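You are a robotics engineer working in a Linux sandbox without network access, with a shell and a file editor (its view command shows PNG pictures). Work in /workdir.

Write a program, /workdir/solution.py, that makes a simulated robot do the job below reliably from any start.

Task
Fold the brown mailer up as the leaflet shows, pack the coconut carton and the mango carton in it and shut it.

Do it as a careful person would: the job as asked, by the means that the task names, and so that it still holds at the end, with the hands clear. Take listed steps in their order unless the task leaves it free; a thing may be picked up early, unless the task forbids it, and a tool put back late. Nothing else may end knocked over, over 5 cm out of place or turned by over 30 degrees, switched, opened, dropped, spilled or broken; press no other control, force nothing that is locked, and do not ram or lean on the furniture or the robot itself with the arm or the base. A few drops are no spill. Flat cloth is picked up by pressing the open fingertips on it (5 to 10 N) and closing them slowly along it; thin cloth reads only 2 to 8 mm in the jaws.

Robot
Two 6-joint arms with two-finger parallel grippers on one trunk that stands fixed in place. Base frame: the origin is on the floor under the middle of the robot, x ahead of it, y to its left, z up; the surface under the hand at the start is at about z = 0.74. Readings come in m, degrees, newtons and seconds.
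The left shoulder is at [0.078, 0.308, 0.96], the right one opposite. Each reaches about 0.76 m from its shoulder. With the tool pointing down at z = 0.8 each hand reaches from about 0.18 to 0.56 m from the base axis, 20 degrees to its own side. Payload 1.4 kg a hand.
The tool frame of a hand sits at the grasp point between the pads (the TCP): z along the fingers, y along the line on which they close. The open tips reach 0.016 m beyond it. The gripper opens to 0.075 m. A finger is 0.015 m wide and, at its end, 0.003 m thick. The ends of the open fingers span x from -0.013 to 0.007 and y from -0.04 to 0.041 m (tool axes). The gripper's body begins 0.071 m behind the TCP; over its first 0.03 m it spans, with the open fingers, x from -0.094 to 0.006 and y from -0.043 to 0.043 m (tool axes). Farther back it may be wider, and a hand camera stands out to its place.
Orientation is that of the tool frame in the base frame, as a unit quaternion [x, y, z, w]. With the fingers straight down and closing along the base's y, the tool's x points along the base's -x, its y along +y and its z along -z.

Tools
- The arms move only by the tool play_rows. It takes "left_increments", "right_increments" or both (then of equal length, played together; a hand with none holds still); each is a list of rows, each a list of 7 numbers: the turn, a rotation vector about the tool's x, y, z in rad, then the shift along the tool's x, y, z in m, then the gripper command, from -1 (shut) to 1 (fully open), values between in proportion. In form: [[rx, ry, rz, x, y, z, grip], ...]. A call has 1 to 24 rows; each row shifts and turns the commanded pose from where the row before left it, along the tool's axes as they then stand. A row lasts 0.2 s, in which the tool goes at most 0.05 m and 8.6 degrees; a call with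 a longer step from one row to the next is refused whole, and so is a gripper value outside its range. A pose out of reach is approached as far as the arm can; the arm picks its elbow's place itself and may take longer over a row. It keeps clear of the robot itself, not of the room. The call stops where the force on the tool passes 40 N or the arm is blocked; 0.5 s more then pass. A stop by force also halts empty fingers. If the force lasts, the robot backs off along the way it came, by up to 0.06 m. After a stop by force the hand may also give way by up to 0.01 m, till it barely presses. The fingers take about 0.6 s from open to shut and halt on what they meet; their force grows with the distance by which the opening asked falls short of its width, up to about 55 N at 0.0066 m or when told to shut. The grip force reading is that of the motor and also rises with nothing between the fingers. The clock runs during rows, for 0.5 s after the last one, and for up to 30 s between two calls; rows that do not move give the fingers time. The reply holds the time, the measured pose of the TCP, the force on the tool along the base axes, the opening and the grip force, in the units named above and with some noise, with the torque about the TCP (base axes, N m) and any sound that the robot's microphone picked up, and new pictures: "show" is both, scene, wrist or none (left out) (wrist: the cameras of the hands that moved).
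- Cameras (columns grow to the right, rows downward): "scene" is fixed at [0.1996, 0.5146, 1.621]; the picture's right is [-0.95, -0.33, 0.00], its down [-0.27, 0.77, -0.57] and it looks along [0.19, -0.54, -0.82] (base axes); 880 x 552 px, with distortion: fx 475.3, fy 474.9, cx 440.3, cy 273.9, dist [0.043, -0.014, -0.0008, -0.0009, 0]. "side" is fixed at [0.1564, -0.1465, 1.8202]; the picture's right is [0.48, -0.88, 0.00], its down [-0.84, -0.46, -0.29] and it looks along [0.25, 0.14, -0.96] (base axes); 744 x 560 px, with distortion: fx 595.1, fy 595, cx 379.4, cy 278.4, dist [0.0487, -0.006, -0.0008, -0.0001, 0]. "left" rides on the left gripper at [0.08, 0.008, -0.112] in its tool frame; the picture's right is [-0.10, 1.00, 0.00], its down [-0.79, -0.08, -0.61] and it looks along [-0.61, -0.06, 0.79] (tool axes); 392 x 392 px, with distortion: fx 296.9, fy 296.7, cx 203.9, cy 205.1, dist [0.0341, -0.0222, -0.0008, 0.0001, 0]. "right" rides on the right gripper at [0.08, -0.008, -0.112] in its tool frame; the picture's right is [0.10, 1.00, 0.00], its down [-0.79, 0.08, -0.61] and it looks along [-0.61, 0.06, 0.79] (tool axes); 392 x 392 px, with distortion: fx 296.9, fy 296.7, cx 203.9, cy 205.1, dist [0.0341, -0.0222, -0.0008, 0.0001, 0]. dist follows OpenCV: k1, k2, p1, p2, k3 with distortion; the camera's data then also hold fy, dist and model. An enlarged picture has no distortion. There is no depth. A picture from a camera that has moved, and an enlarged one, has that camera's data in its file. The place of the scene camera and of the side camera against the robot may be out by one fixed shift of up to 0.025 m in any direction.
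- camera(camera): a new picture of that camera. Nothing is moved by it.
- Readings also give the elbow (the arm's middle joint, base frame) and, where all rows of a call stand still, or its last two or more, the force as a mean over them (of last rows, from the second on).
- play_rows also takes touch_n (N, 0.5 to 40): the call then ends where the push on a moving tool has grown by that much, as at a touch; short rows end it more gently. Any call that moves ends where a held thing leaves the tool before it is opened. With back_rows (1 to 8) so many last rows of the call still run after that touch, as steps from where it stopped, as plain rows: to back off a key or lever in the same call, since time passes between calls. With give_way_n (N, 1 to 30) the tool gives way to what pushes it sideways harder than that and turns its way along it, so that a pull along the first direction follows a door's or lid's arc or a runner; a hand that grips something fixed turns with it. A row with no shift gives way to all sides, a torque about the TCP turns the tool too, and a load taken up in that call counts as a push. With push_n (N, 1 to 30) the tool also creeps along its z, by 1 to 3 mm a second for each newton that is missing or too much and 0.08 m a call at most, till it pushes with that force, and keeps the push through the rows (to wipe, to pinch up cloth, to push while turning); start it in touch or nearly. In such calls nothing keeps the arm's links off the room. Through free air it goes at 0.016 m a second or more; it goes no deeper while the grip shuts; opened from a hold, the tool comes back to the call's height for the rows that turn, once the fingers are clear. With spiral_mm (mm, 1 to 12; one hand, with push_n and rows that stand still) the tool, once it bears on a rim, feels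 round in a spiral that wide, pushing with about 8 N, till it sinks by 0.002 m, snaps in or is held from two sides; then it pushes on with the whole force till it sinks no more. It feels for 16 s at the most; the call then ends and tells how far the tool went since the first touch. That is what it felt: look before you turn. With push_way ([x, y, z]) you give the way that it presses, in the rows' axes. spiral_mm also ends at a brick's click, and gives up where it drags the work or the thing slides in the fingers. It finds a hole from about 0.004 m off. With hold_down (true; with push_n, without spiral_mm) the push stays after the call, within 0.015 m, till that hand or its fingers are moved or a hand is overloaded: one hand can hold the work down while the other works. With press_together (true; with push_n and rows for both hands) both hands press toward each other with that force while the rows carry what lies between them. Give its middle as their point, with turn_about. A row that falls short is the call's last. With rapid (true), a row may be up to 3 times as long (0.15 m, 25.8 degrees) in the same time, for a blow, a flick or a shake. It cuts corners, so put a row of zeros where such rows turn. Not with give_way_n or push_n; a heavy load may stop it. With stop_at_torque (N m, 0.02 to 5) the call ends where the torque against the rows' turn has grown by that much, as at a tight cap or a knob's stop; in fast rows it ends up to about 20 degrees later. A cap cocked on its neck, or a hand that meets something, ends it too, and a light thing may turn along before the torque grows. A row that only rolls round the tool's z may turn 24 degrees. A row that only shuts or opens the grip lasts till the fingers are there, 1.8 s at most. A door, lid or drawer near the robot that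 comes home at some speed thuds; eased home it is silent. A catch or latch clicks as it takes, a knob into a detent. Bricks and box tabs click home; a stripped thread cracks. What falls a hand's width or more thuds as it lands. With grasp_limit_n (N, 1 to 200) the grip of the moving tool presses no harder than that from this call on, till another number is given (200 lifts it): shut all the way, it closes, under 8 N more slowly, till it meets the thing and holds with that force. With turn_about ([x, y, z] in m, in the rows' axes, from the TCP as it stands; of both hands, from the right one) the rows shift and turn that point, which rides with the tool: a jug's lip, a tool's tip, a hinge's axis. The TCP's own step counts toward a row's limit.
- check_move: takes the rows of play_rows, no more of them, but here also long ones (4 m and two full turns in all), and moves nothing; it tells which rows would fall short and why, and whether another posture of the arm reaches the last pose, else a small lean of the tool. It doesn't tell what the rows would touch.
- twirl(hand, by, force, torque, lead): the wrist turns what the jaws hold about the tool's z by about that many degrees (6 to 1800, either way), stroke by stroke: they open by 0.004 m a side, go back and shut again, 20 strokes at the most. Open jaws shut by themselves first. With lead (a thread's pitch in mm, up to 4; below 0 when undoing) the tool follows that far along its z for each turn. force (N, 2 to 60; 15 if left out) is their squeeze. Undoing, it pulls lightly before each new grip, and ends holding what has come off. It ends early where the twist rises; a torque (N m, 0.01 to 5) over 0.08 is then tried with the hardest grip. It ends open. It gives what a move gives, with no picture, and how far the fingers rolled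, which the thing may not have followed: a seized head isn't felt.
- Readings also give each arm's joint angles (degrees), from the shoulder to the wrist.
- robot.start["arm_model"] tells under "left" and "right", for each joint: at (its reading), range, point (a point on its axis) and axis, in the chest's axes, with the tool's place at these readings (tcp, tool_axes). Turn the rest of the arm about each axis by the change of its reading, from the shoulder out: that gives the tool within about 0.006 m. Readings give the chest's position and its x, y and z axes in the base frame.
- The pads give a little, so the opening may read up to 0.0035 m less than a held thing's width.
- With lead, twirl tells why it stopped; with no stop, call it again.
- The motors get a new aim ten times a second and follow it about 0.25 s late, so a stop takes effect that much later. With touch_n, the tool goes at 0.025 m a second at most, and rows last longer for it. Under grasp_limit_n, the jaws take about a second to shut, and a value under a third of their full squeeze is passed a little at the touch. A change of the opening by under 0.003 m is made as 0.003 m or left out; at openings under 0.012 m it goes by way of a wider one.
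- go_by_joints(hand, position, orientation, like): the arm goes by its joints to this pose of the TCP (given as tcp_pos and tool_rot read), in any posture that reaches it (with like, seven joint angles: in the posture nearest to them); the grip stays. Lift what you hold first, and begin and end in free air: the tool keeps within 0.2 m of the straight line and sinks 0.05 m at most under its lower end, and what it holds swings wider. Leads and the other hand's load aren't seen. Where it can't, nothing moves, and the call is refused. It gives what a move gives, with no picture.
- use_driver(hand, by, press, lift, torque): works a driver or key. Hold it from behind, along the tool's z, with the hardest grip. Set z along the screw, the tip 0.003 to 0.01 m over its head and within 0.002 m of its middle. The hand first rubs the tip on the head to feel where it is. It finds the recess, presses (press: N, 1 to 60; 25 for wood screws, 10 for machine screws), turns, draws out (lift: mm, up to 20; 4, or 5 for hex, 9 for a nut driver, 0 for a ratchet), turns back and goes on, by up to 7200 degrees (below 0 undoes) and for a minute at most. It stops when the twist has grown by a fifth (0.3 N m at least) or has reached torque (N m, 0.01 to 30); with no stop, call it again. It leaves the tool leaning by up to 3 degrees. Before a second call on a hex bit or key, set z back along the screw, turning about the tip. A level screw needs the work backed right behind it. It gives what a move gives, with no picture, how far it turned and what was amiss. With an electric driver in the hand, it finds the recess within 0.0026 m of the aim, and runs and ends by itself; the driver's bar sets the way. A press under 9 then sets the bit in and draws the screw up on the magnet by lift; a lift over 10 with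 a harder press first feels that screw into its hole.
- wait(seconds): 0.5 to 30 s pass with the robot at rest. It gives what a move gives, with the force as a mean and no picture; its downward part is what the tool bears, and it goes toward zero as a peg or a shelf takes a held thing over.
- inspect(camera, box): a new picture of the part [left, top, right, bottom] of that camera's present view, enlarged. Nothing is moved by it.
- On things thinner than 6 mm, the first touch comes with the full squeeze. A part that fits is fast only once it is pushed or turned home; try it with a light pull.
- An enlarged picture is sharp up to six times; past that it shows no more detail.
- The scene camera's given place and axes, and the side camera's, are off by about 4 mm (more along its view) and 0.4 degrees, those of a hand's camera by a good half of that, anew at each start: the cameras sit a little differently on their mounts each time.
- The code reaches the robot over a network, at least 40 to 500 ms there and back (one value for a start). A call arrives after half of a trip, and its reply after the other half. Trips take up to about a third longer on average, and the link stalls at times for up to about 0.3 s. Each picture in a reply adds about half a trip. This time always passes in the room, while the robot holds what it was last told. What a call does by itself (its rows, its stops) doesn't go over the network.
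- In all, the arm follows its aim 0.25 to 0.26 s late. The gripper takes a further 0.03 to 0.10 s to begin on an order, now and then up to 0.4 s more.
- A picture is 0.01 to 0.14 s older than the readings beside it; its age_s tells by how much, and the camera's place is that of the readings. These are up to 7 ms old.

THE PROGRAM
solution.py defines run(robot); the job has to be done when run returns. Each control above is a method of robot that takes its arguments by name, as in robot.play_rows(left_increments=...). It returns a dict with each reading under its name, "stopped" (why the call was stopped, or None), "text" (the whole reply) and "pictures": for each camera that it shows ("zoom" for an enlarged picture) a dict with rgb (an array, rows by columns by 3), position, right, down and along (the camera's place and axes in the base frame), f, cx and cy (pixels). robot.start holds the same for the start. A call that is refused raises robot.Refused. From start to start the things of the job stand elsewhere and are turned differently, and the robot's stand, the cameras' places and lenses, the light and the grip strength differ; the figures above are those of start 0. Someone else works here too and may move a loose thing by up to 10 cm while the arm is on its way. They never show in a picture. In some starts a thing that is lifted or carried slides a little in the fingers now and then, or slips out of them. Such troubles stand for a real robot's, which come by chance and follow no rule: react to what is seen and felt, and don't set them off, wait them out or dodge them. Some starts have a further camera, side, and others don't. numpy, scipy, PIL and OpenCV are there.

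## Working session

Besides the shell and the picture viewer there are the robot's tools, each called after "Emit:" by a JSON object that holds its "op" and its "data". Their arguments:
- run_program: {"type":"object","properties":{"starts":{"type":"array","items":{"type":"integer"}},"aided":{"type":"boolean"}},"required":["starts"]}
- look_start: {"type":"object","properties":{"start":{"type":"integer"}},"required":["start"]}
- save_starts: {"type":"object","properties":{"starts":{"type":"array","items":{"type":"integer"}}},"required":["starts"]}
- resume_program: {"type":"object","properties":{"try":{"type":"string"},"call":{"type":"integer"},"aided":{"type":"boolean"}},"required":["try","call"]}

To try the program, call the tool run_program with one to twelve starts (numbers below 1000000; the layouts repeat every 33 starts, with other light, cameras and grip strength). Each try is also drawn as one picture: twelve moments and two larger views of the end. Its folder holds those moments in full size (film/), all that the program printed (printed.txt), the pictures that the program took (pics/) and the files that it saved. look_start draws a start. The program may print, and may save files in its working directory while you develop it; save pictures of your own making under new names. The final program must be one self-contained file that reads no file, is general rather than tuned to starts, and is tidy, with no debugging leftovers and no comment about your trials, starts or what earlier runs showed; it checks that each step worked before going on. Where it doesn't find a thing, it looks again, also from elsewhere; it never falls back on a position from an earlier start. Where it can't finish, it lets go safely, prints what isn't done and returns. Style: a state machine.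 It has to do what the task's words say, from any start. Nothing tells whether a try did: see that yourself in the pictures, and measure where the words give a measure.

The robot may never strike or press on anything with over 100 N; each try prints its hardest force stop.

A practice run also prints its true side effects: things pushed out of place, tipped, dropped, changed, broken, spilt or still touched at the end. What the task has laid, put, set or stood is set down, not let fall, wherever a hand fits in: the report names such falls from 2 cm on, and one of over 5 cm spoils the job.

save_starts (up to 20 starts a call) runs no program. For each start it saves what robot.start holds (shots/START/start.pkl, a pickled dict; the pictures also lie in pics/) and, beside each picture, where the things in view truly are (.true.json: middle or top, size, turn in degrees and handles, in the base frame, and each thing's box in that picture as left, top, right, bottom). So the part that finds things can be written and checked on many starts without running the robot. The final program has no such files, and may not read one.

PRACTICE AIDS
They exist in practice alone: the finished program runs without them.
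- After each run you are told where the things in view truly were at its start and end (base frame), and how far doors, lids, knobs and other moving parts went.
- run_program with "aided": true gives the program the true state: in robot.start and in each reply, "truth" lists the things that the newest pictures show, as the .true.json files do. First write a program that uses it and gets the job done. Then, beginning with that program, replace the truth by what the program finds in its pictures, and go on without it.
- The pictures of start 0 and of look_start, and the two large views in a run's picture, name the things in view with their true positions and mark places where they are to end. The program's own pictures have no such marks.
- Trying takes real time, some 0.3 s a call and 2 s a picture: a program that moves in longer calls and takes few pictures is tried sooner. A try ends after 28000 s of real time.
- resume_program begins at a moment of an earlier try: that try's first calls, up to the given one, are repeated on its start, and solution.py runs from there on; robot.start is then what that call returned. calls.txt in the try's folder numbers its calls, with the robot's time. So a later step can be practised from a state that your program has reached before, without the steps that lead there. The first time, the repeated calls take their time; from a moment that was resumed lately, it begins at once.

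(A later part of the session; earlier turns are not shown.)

View /tmp/v.png

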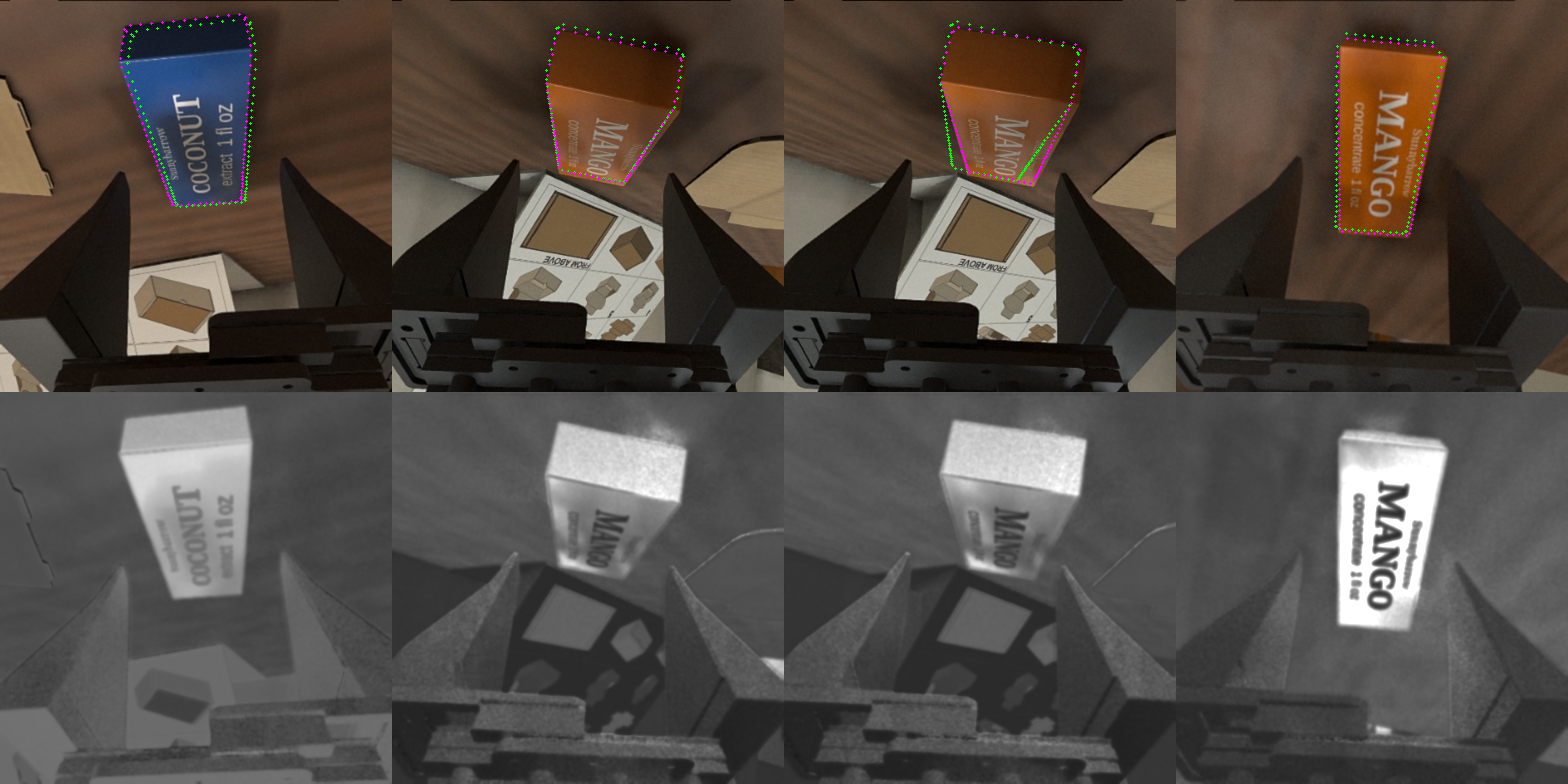

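```bash
cd /workdir && wc -l src/*.py solution.py && cat src/d_bench.py
```

```text
   443 src/a_base.py
   537 src/b_see.py
   166 src/c_fold.py
   420 src/d_bench.py
   593 src/e_job.py
  2159 solution.py
  4318 total


# ---------------------------------------------------------------- the work place

MIDDLE = Frame(440, 0, -90)         # of the table before the robot
WORK_AREA = np.mgrid[280:701:20, -260:261:20, :1].reshape(3, -1).T
# Places (u, v, z) and attitudes from which each hand's camera looks over the table, and at the flat blank.
TABLE_LOOK = (280, -130, 300, 0, 24, 270)
HIGH_LOOKS = ((110, 0, 150, 270, 0, 0), (60, -70, 110, 0, 12, 270), (130, 0, 110, 315, 30, 330),
              (20, 10, 120, 280, 0, 0))
LOW_LOOKS = ((30, -90, 70, 0, 12, 270), (40, -10, 70, 0, 15, 270), (100, -50, 60, 0, 45, 0),
             (130, 85, 60, 270, 12, 0), (90, 30, 70, 270, 40, 275), (215, 0, 60, 270, 12, 0),
             (130, 0, 80, 270, 60, 345), (80, 0, 70, 270, 25, 270), (20, 30, 80, 315, 0, 0))
# Those from which it looks at the flaps while the walls are folded, and at the box that they make.
FLAP_LOOKS = ((140, -70, 140, 305, 0, 0), (170, -20, 150, 5, 0, 0))
BOX_LOOKS = ((200, -30, 170, 350, 30, 0), (160, -60, 150, 310, 25, 330))
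HUB = np.array([0.0, 50.0, 0.0])    # middle of the smallest circle round the blank
# Spots, clear of edges and creases, by which a fingertip can slide the blank.
DRAG_SPOTS = np.array([(side * u, v, 0) for side in (1, -1) for u, v in (
    (196, 24), (196, -24), (125, 30), (125, -30), (114, 88), (114, -88), (106, 182), (45, 256), (55, 200), (55, 148),
    (55, 88), (55, 0), (55, -88))], float)
# Boxes round the open hand, from its fingertips in tool axes: body, fingers, camera.
HAND_BOXES = np.array([((-94, -50, -220), (30, 50, -45)), ((-50, -48, -45), (7, 48, 0)),
                       ((6, -25, -160), (104, 25, -115))])
# Ways to take a carton: lean of the hand along it, tilt across it, skew against it.
UPRIGHT_GRASP = [(0, 0, 0)]     # only an upright hand passes the open lid
ANY_GRASPS = [(lean, tilt, skew) for lean in (0, 12, 24, 34, 42, -12, -24) for tilt in (0, 7, -7, 14, -14)
              for skew in (0, 15, -15, 28, -28)]


def rest_pose(side, picture):
    """The pose out to an arm's side in which it hides least of the work from the camera of this picture."""
    def pose(out):
        return Pose(shoulder_of(side) + 260 * heading(-side * out), attitude(180 - side * out), OPEN)

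    def merit(out):
        view = View(picture)
        view.hide_arm(side, pose(out))
        return view.clear(view.camera.project(WORK_AREA)).mean() - abs(out - 100) / 600

    return pose(max(range(40, 141, 10), key=merit))


def grasp_axes(camera, lean, tilt):
    return spin(heading(camera), tilt) @ attitude(camera, lean, camera)


def drag_pose(arm, tip):
    """The closed fingertips at a point; a hand that leant any further would jam when it is pushed along."""
    x, y, _ = shoulder_of(arm.side) - tip
    return Pose(tip, attitude(180, np.interp(np.hypot(x, y), (420, 470), (0, 7)), azimuth_of((x, y))))


def hand_room(pose, points):
    """How far the open hand keeps from these points."""
    local = (points - pose.tip) @ pose.axes
    return np.maximum(HAND_BOXES[:, :1] - local, local - HAND_BOXES[:, 1:]).max(axis=2).min(initial=99.0)


def distance(points, others):
    return cKDTree(others[:, :2]).query(points[:, :2])[0].min()


class Load(NamedTuple):
    """The carton that an arm holds, and the pose in which it was taken."""
    name: str
    arm: Arm
    taken: Pose


class Bench:
    """The robot and what it knows of the table: finds things, and lays them out for the work."""

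    def __init__(self, robot):
        self.link = Link(robot)
        self.arms = self.link.arms
        self.scene = self.table = self.box = self.station = self.load = None
        self.angles, self.cartons, self.trims = {}, {}, {}
        self.rests = {side: rest_pose(side, robot.start["pictures"]["scene"]) for side in (1, -1)}

    def hands(self, side=1):
        """The hand of that side, and the other."""
        left, right = (Hand(arm, self.box) for arm in self.arms)
        return (right, left) if side > 0 else (left, right)

    def aside(self, arm):
        """Swings an arm out to its side, out of the way."""
        if np.linalg.norm(arm.target().tip - self.rests[arm.side].tip) > 30:
            self.lift(arm)
            arm.swing(self.rests[arm.side], 45)

    def lift(self, arm, height=90.0):
        if arm.target().tip[2] < height - 10:
            arm.follow([arm.within_reach(arm.target().moved((height - arm.target().tip[2]) * UP))])

    def raw_view(self, arm):
        """A picture from a hand's camera, in the place where the readings put it."""
        view = View(self.link.call("camera", camera=arm.name)["pictures"][arm.name])
        tip, axes = arm.reading()
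        view.hide(tip + hand_shape(arm.gap()) @ axes.T, 9)
        return view

    def view(self, camera, trim=0.0):
        """A picture with its camera's place corrected, and with the robot masked in it."""
        bearer = {arm.name: arm for arm in self.arms}.get(camera)
        if bearer:
            view, (tip, axes) = self.raw_view(bearer), bearer.reading()
            view.camera = view.camera.moved(error_terms(bearer.side, tip, axes) @ bearer.model + trim, tip)
        else:
            view = View(self.link.call("camera", camera=camera)["pictures"][camera])
            view.camera = self.scene or view.camera
            view.hide(SLAB, 3)
            view.hide_balls(POLE)
        for arm in self.arms:
            if arm is not bearer:
                view.hide_arm(arm.side, arm.pose())
        return view

    def overview(self):
        for arm in self.arms:
            self.aside(arm)
        return self.view("scene")

    def blank_sightings(self, view):
        """Where the scene picture seems to show the flat blank; then the same near where each hand's camera sees it."""
        yield find(view, MAILER, {}, MIDDLE, 280, 180)[0]
        for arm in self.arms:
            Hand(arm, MIDDLE).look_from(TABLE_LOOK)
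            frame, _ = find(self.view(arm.name), MAILER, {}, MIDDLE, 280, 180)
            self.aside(arm)
            yield find(view, MAILER, {}, frame, 50, 10)[0]

    def spot_blank(self, view):
        """Where the scene picture shows the flat blank, and the height that suits it there."""
        for frame in self.blank_sightings(view):
            change, _, agree, seen = fit_outline(view, frame, frame.origin, np.zeros(6), SCENE_SPREAD, (8, 6, 4, 3))
            if agree >= max(100, 0.7 * seen):
                return frame.moved(-change[3], -change[4], -np.degrees(change[2])), change[5]
        raise Failed("the flat mailer isn't to be seen")

    def calibrate(self, looks):
        """Learns the errors of both arms and of the scene camera from pictures of the flat blank."""
        before, _ = self.spot_blank(self.overview())
        calibration = Calibration(self.arms, before)
        stand = before if self.station else Frame(np.clip(before.x, 378, 430), np.clip(before.y, -70, 70), -90)
        for arm in self.arms:
            hand, taken = Hand(arm, stand), 0
            for place in looks:
                hand.look_from(place)
                taken += calibration.add(arm, self.raw_view(arm), place)
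            self.aside(arm)
            if taken < 0.6 * len(looks):
                raise Failed(f"the {arm.name} hand's camera doesn't show the flat mailer")
        view = self.view("scene")
        after, height = self.spot_blank(view)
        if np.linalg.norm(after.origin - before.origin) > 4 or abs(wrap(after.yaw - before.yaw)) > 1:
            raise Failed("the mailer has been moved")
        self.box, self.trims = calibration.frame, calibration.trims()
        change = np.r_[0, 0, np.radians(wrap(self.box.yaw - after.yaw)), self.box.origin - after.origin + height * UP]
        change = fit_outline(view, self.box, after.origin, change, SCENE_SPREAD, (6, 4, 3))[0]
        self.scene = view.camera = view.camera.moved(change, after.origin)
        return view

    def sighting(self, name, view, x, y, reach):
        """The frame within a reach of a place at which a picture best shows a carton, and how well."""
        if self.angles:
            view.hide(MAILER.pieces(self.box, self.angles), 2)
        return find(view, CARTONS[name], {}, Frame(x, y, 0), reach, 90)

    def spot_carton(self, name, view, x, y):
        frame, agree = self.sighting(name, view, x, y, 140)
        if agree > 0.66:
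            self.cartons[name] = frame
        return agree > 0.66

    def look_for_carton(self, name, x, y):
        """Looks at a place on the table with a hand's camera."""
        arm, other = (hand.arm for hand in self.hands(1 if y < 0 else -1))
        spot = np.array([x, y, 0.0])
        back = unit((shoulder_of(arm.side) - spot) * [1, 1, 0])
        self.aside(other)
        self.lift(arm)
        arm.swing(arm.within_reach(Pose(spot + 70 * back + 100 * UP, attitude(azimuth_of(back)), OPEN)), rest=2)
        return self.spot_carton(name, self.view(arm.name), x, y)

    def likely_places(self, name):
        """Where a carton was last, where the scene picture shows its like, and then all over the table."""
        if name in self.cartons:
            yield self.cartons[name].origin[:2]
        view = self.overview()
        sightings = sorted((self.sighting(name, view, 480, y, 330) for y in (300, -300)), key=lambda each: -each[1])
        yield from (frame.origin[:2] for frame, agree in sightings if agree > 0.5)
        yield from ((x, side * y) for side in (1, -1) for x, y in ((420, 400), (580, 400), (560, 200), (380, 200)))

    def seek_carton(self, name):
        if not any(self.look_for_carton(name, *place) for place in self.likely_places(name)):
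            raise Failed(f"the {name} carton isn't to be seen")

    def survey(self):
        """Finds the things, and the place where both hands reach the mailer best and the table has room for it."""
        view = self.calibrate(HIGH_LOOKS)
        view.hide(MAILER.pieces(self.box), 6)
        for name, shape in CARTONS.items():
            self.seek_carton(name)
            view.hide(shape.pieces(self.cartons[name]), 6)
        self.table = Table(view)
        nearest, farthest = max(378, self.table.near + 95), self.table.depth(0, 160) - 294
        self.station = Frame(np.clip(min(nearest, farthest), 355, 402), 0, -90)

    def grasp_of(self, carton, grasps):
        """The best of these ways to take a carton across its width: room, arm, pose, lean and tilt."""
        best, card = (-np.inf,), MAILER.rim(self.box, self.angles)
        card = card[card[:, 2] > 15]
        for lean, tilt, skew in sorted(grasps, key=lambda grasp: np.abs(grasp) @ [1, 3, 2]):
            for arm in self.arms:
                for camera in (carton.yaw + skew, carton.yaw + skew + 180):
                    pose = Pose(carton.origin + (8 + 0.5 * abs(tilt)) * UP, grasp_axes(camera, lean, tilt), OPEN)
                    over = pose.moved(45 * UP)
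                    room = min(arm.room(pose), arm.room(over), hand_room(pose, card), hand_room(over, card),
                               self.table.room(pose.tip + HAND_CORNERS @ pose.axes.T), carton.y * -arm.side + 40)
                    best = max(best, (room, arm, pose, lean, tilt), key=lambda each: each[0])
            if best[0] > 10:
                break
        return best

    def take(self, name, grasps):
        """Looks at a carton from close by and grips it; tells how the hand leans and tilts."""
        for _ in range(3):
            self.seek_carton(name)
            carton = self.cartons[name]
            room, arm, pose, lean, tilt = self.grasp_of(carton, grasps)
            if room < 1:
                raise Failed(f"the {name} carton is out of reach")
            self.aside(self.hands(-arm.side)[0].arm)
            self.lift(arm, 55)
            arm.swing(pose.moved(45 * UP), 25)
            arm.learn()
            arm.follow([pose.moved(26 * UP)], step=15, rest=1)
            arm.settle(2.0)
            if fit([self.view(arm.name)], CARTONS[name], carton, {}, 2.0, (8, 5, 3), share=0.0)[2] > 0.45:
                break
        else:
            raise Failed(f"the {name} carton isn't under the hand")
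        arm.follow([pose], step=8, rest=1)
        arm.settle(3.0)
        arm.grip(0, 8, grasp_limit_n=10)
        self.load = Load(name, arm, pose)
        self.check_load()
        return lean, tilt

    def check_load(self):
        name, arm, _ = self.load
        if not 38 < arm.gap() < 54:
            self.load = None
            raise Failed(f"the {name} carton isn't in the hand")

    def carry(self, pose, step=20.0):
        self.load.arm.swing(pose, step)
        self.check_load()

    def set_down(self, pose, opening=OPEN):
        """Lowers the carton from over its place till it rests there, and lets go of it."""
        arm = self.load.arm
        arm.learn()
        self.carry(pose.moved(28 * UP), 15)
        arm.settle(2.0)
        self.carry(pose.moved(10 * UP), 8)
        self.carry(pose.moved(-4 * UP), 4)
        arm.grip(opening, grasp_limit_n=200)
        self.load = None

    def put_back(self):
        """Sets the carton that a hand still holds down where it was taken."""
        arm, place = self.load.arm, self.load.taken._replace(opening=0.0)
        hand, now = self.hands(arm.side)[0], arm.target()._replace(opening=0.0)
        if np.linalg.norm(hand.place()[:2]) < 200:
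            for u, v, z in ((hand.place()[0], -6, 104), (180, -20, 104), (270, -25, 46)):
                self.carry(now._replace(tip=self.box.world(hand.mirror * (u, v, z))))
        self.carry(place.moved(38 * UP))
        self.set_down(place)

    def free_room(self, carton, swept):
        """How far a carton lies from the blank's way and from where the hands will work."""
        outline = CARTONS["mango"].rim(carton)
        return min(distance(outline, swept) - 20, np.linalg.norm(outline - self.station.origin, axis=1).min() - 300,
                   np.linalg.norm(outline - self.turning_place(), axis=1).min() - 265)

    def put_aside(self, name, swept):
        lean, tilt = self.take(name, ANY_GRASPS)
        _, arm, taken = self.load
        others = [CARTONS[other].rim(frame) for other, frame in self.cartons.items() if other != name]

        def pose_at(spot):
            return Pose(spot.origin + taken.tip[2] * UP, grasp_axes(spot.yaw, lean, tilt))

        def merit(spot):
            outline = CARTONS[name].rim(spot)
            room = min(self.free_room(spot, swept), self.table.margin(outline) - 15, 2 * arm.room(pose_at(spot)),
                       arm.room(Pose(spot.origin + 55 * UP, attitude(spot.yaw))),
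                       *(distance(outline, other) - 50 for other in others))
            return min(room, 25) - np.hypot(spot.x - 460, abs(spot.y) - 380) / 20

        spot = max((Frame(x, -arm.side * y, 180 + arm.side * yaw) for x in range(340, 581, 40)
                    for y in range(350, 501, 30) for yaw in (0, -30, 30)), key=merit)
        self.carry(taken._replace(opening=0).moved(38 * UP), 12)
        self.carry(pose_at(spot).moved(38 * UP))
        self.set_down(pose_at(spot))
        self.cartons[name] = spot
        arm.shift(45 * UP, step=15)

    def turning_place(self):
        """Where the blank's hub can be while it is turned, with all of the blank on the table if that may be."""
        hubs = [np.array([x, self.station.y, 0]) for x in range(400, 501, 5)]
        return min(hubs, key=lambda hub: abs(hub[0] - max(430, self.table.near + 215))
                   + 5 * max(0.0, 262 - self.table.room(hub[None])))

    def slide(self, goal, share, turn):
        """The frames in which the blank's hub goes a share of the way to a goal while it turns."""
        hub, frames = self.box.world(HUB), []
        for done in np.linspace(0, 1, 13):
            yaw = self.box.yaw + done * turn
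            middle = hub + (goal - hub) * share * min(1, done * (1 + abs(turn) / 70))
            frames.append(Frame(*(middle - spin(UP, yaw) @ HUB)[:2], yaw))
        return frames

    def plan_drag(self):
        """The frames of the longest next slide toward the station, and the spot for each hand that takes part."""
        turn = wrap(self.station.yaw - self.box.yaw)
        goal = self.station.world(HUB) if abs(turn) < 30 else self.turning_place()
        way = np.linalg.norm(goal - self.box.world(HUB))
        slides = [(share, part * np.clip(turn, -70, 70)) for share in (1, 0.6, 0.3) for part in (1, 0.75, 0.5, 0.25, 0)]
        for share, part in sorted(slides, key=lambda each: -each[0] * way - 2 * abs(each[1])):
            frames = self.slide(goal, share, part)
            paths = np.array([frame.world(DRAG_SPOTS) for frame in frames])
            left, right = (np.minimum(paths[..., 0] - max(self.table.near + 18, 283), 492 - np.linalg.norm(
                (paths - shoulder_of(arm.side))[..., :2], axis=-1)).min(axis=0) for arm in self.arms)
            apart = (paths[:, :, None, 1] - paths[:, None, :, 1]).min(axis=0) - 195
            room = np.minimum(np.minimum.outer(left, right), apart)
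            if room.max() > 0:
                merit = np.where(room > 0, np.minimum(room, 30) + apart / 10, 0)
                return frames, dict(zip(self.arms, DRAG_SPOTS[list(np.unravel_index(merit.argmax(), merit.shape))]))
        arm, frames = self.hands(-np.sign(self.box.world(HUB)[1]))[0].arm, self.slide(goal, 0.6, 0)
        if min(arm.room(drag_pose(arm, frame.world(HUB))) for frame in frames) < 3:
            raise Failed("the mailer is out of reach")
        return frames, {arm: HUB - 12 * BACK}

    def drag(self, frames, spots, force=10.0):
        """Slides the flat blank through the frames with each hand's fingertips pressed on a spot of it."""
        ways = {}
        for arm, spot in spots.items():
            poses = [drag_pose(arm, frame.world(spot) + CARD * UP) for frame in frames]
            arm.swing(poses[0].moved(55 * UP))
            arm.learn()
            arm.follow([poses[0].moved(20 * UP)], rest=1)
            arm.learn(5.0)
            pulls = [arm.exerting(pose, force * (0.6 * unit(pose.tip - last.tip + 1e-6) - 0.8 * UP))
                     for last, pose in zip(poses, poses[1:])]
            ways[arm] = [arm.exerting(poses[0], -0.8 * force * UP)] * 6 + pulls + pulls[-1:] * 2
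            ways[arm] += [arm.exerting(poses[-1], -0.8 * force * UP)]
        self.link.play({arm: arm.rows([way[0]._replace(strain=np.zeros(6))], 0, 3) for arm, way in ways.items()})
        steady = {arm: arm.steady for arm in ways}
        with suppress(Blocked):
            if not self.link.play({arm: arm.rows(way, 0, 1) for arm, way in ways.items()}, push_n=force):
                for arm in ways:
                    arm.stay_on_line(arm.aim, arm.sent, -UP, force / STIFFNESS)
        for arm in ways:
            arm.steady = steady[arm]
        self.link.play({arm: arm.rows([arm.target().moved(50 * UP)], 0, 4) for arm in ways})

    def in_place(self, slack=0.0):
        x, y, _ = self.box.origin - self.station.origin
        turn = wrap(self.box.yaw - self.station.yaw)
        return -5 - slack < x < 8 + slack and abs(y) < 15 + slack and abs(turn) < 3 + slack / 3

    def lay_out(self):
        """Brings the blank to the station, with the cartons out of the way."""
        for _ in range(16):
            view = self.overview()
            self.box, _ = self.spot_blank(view)
            for name, carton in self.cartons.items():
                self.spot_carton(name, view, carton.x, carton.y)
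            frames, spots = ([self.box], None) if self.in_place() else self.plan_drag()
            swept = np.concatenate([MAILER.rim(frame) for frame in frames])
            in_way = [name for name, carton in self.cartons.items()
                      if self.free_room(carton, swept) < 0 or self.grasp_of(carton, UPRIGHT_GRASP)[0] < 6]
            if in_way:
                self.put_aside(in_way[0], swept)
            elif spots:
                self.drag(frames, spots)
            else:
                return
        raise Failed("the mailer can't be brought into place")

    def measure(self):
        """Calibrates again at the station, in the postures of the work."""
        self.calibrate(FLAP_LOOKS + LOW_LOOKS + BOX_LOOKS)
        if not self.in_place(9):
            raise Failed("the mailer isn't in its place")

    def angle(self, name, side=0):
        return self.angles.get((name, side), 0.0)

    def look(self, side, moved):
        """A hand's camera tells where the mailer is and how the moved creases stand (given as expected, or None)."""
        hand, views = self.hands(side)[0], []
        for place in BOX_LOOKS if self.angle("inner", -1) > 75 else FLAP_LOOKS:
            hand.look_from(place)
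            views.append(self.view(hand.arm.name, self.trims.get((hand.arm.name, place), 0.0)))
        expected = self.angles | {key: angle for key, angle in moved.items() if angle is not None}
        frame, angles, agree = read_mailer(views, self.box, expected, list(moved))
        for guess in (expected, self.angles):
            if agree < 0.52:
                others = [read_mailer(views, place, guess, list(moved))
                          for place in mailer_places(views, self.box, guess)]
                frame, angles, agree = max((frame, angles, agree), *others, key=lambda each: each[2])
        if agree < 0.45:
            raise Failed("the mailer isn't to be seen where it was")
        shift = np.linalg.norm(frame.origin - self.box.origin)
        self.box, self.angles = frame, angles
        return self.look(side, dict.fromkeys(moved)) if shift > 25 else views
```

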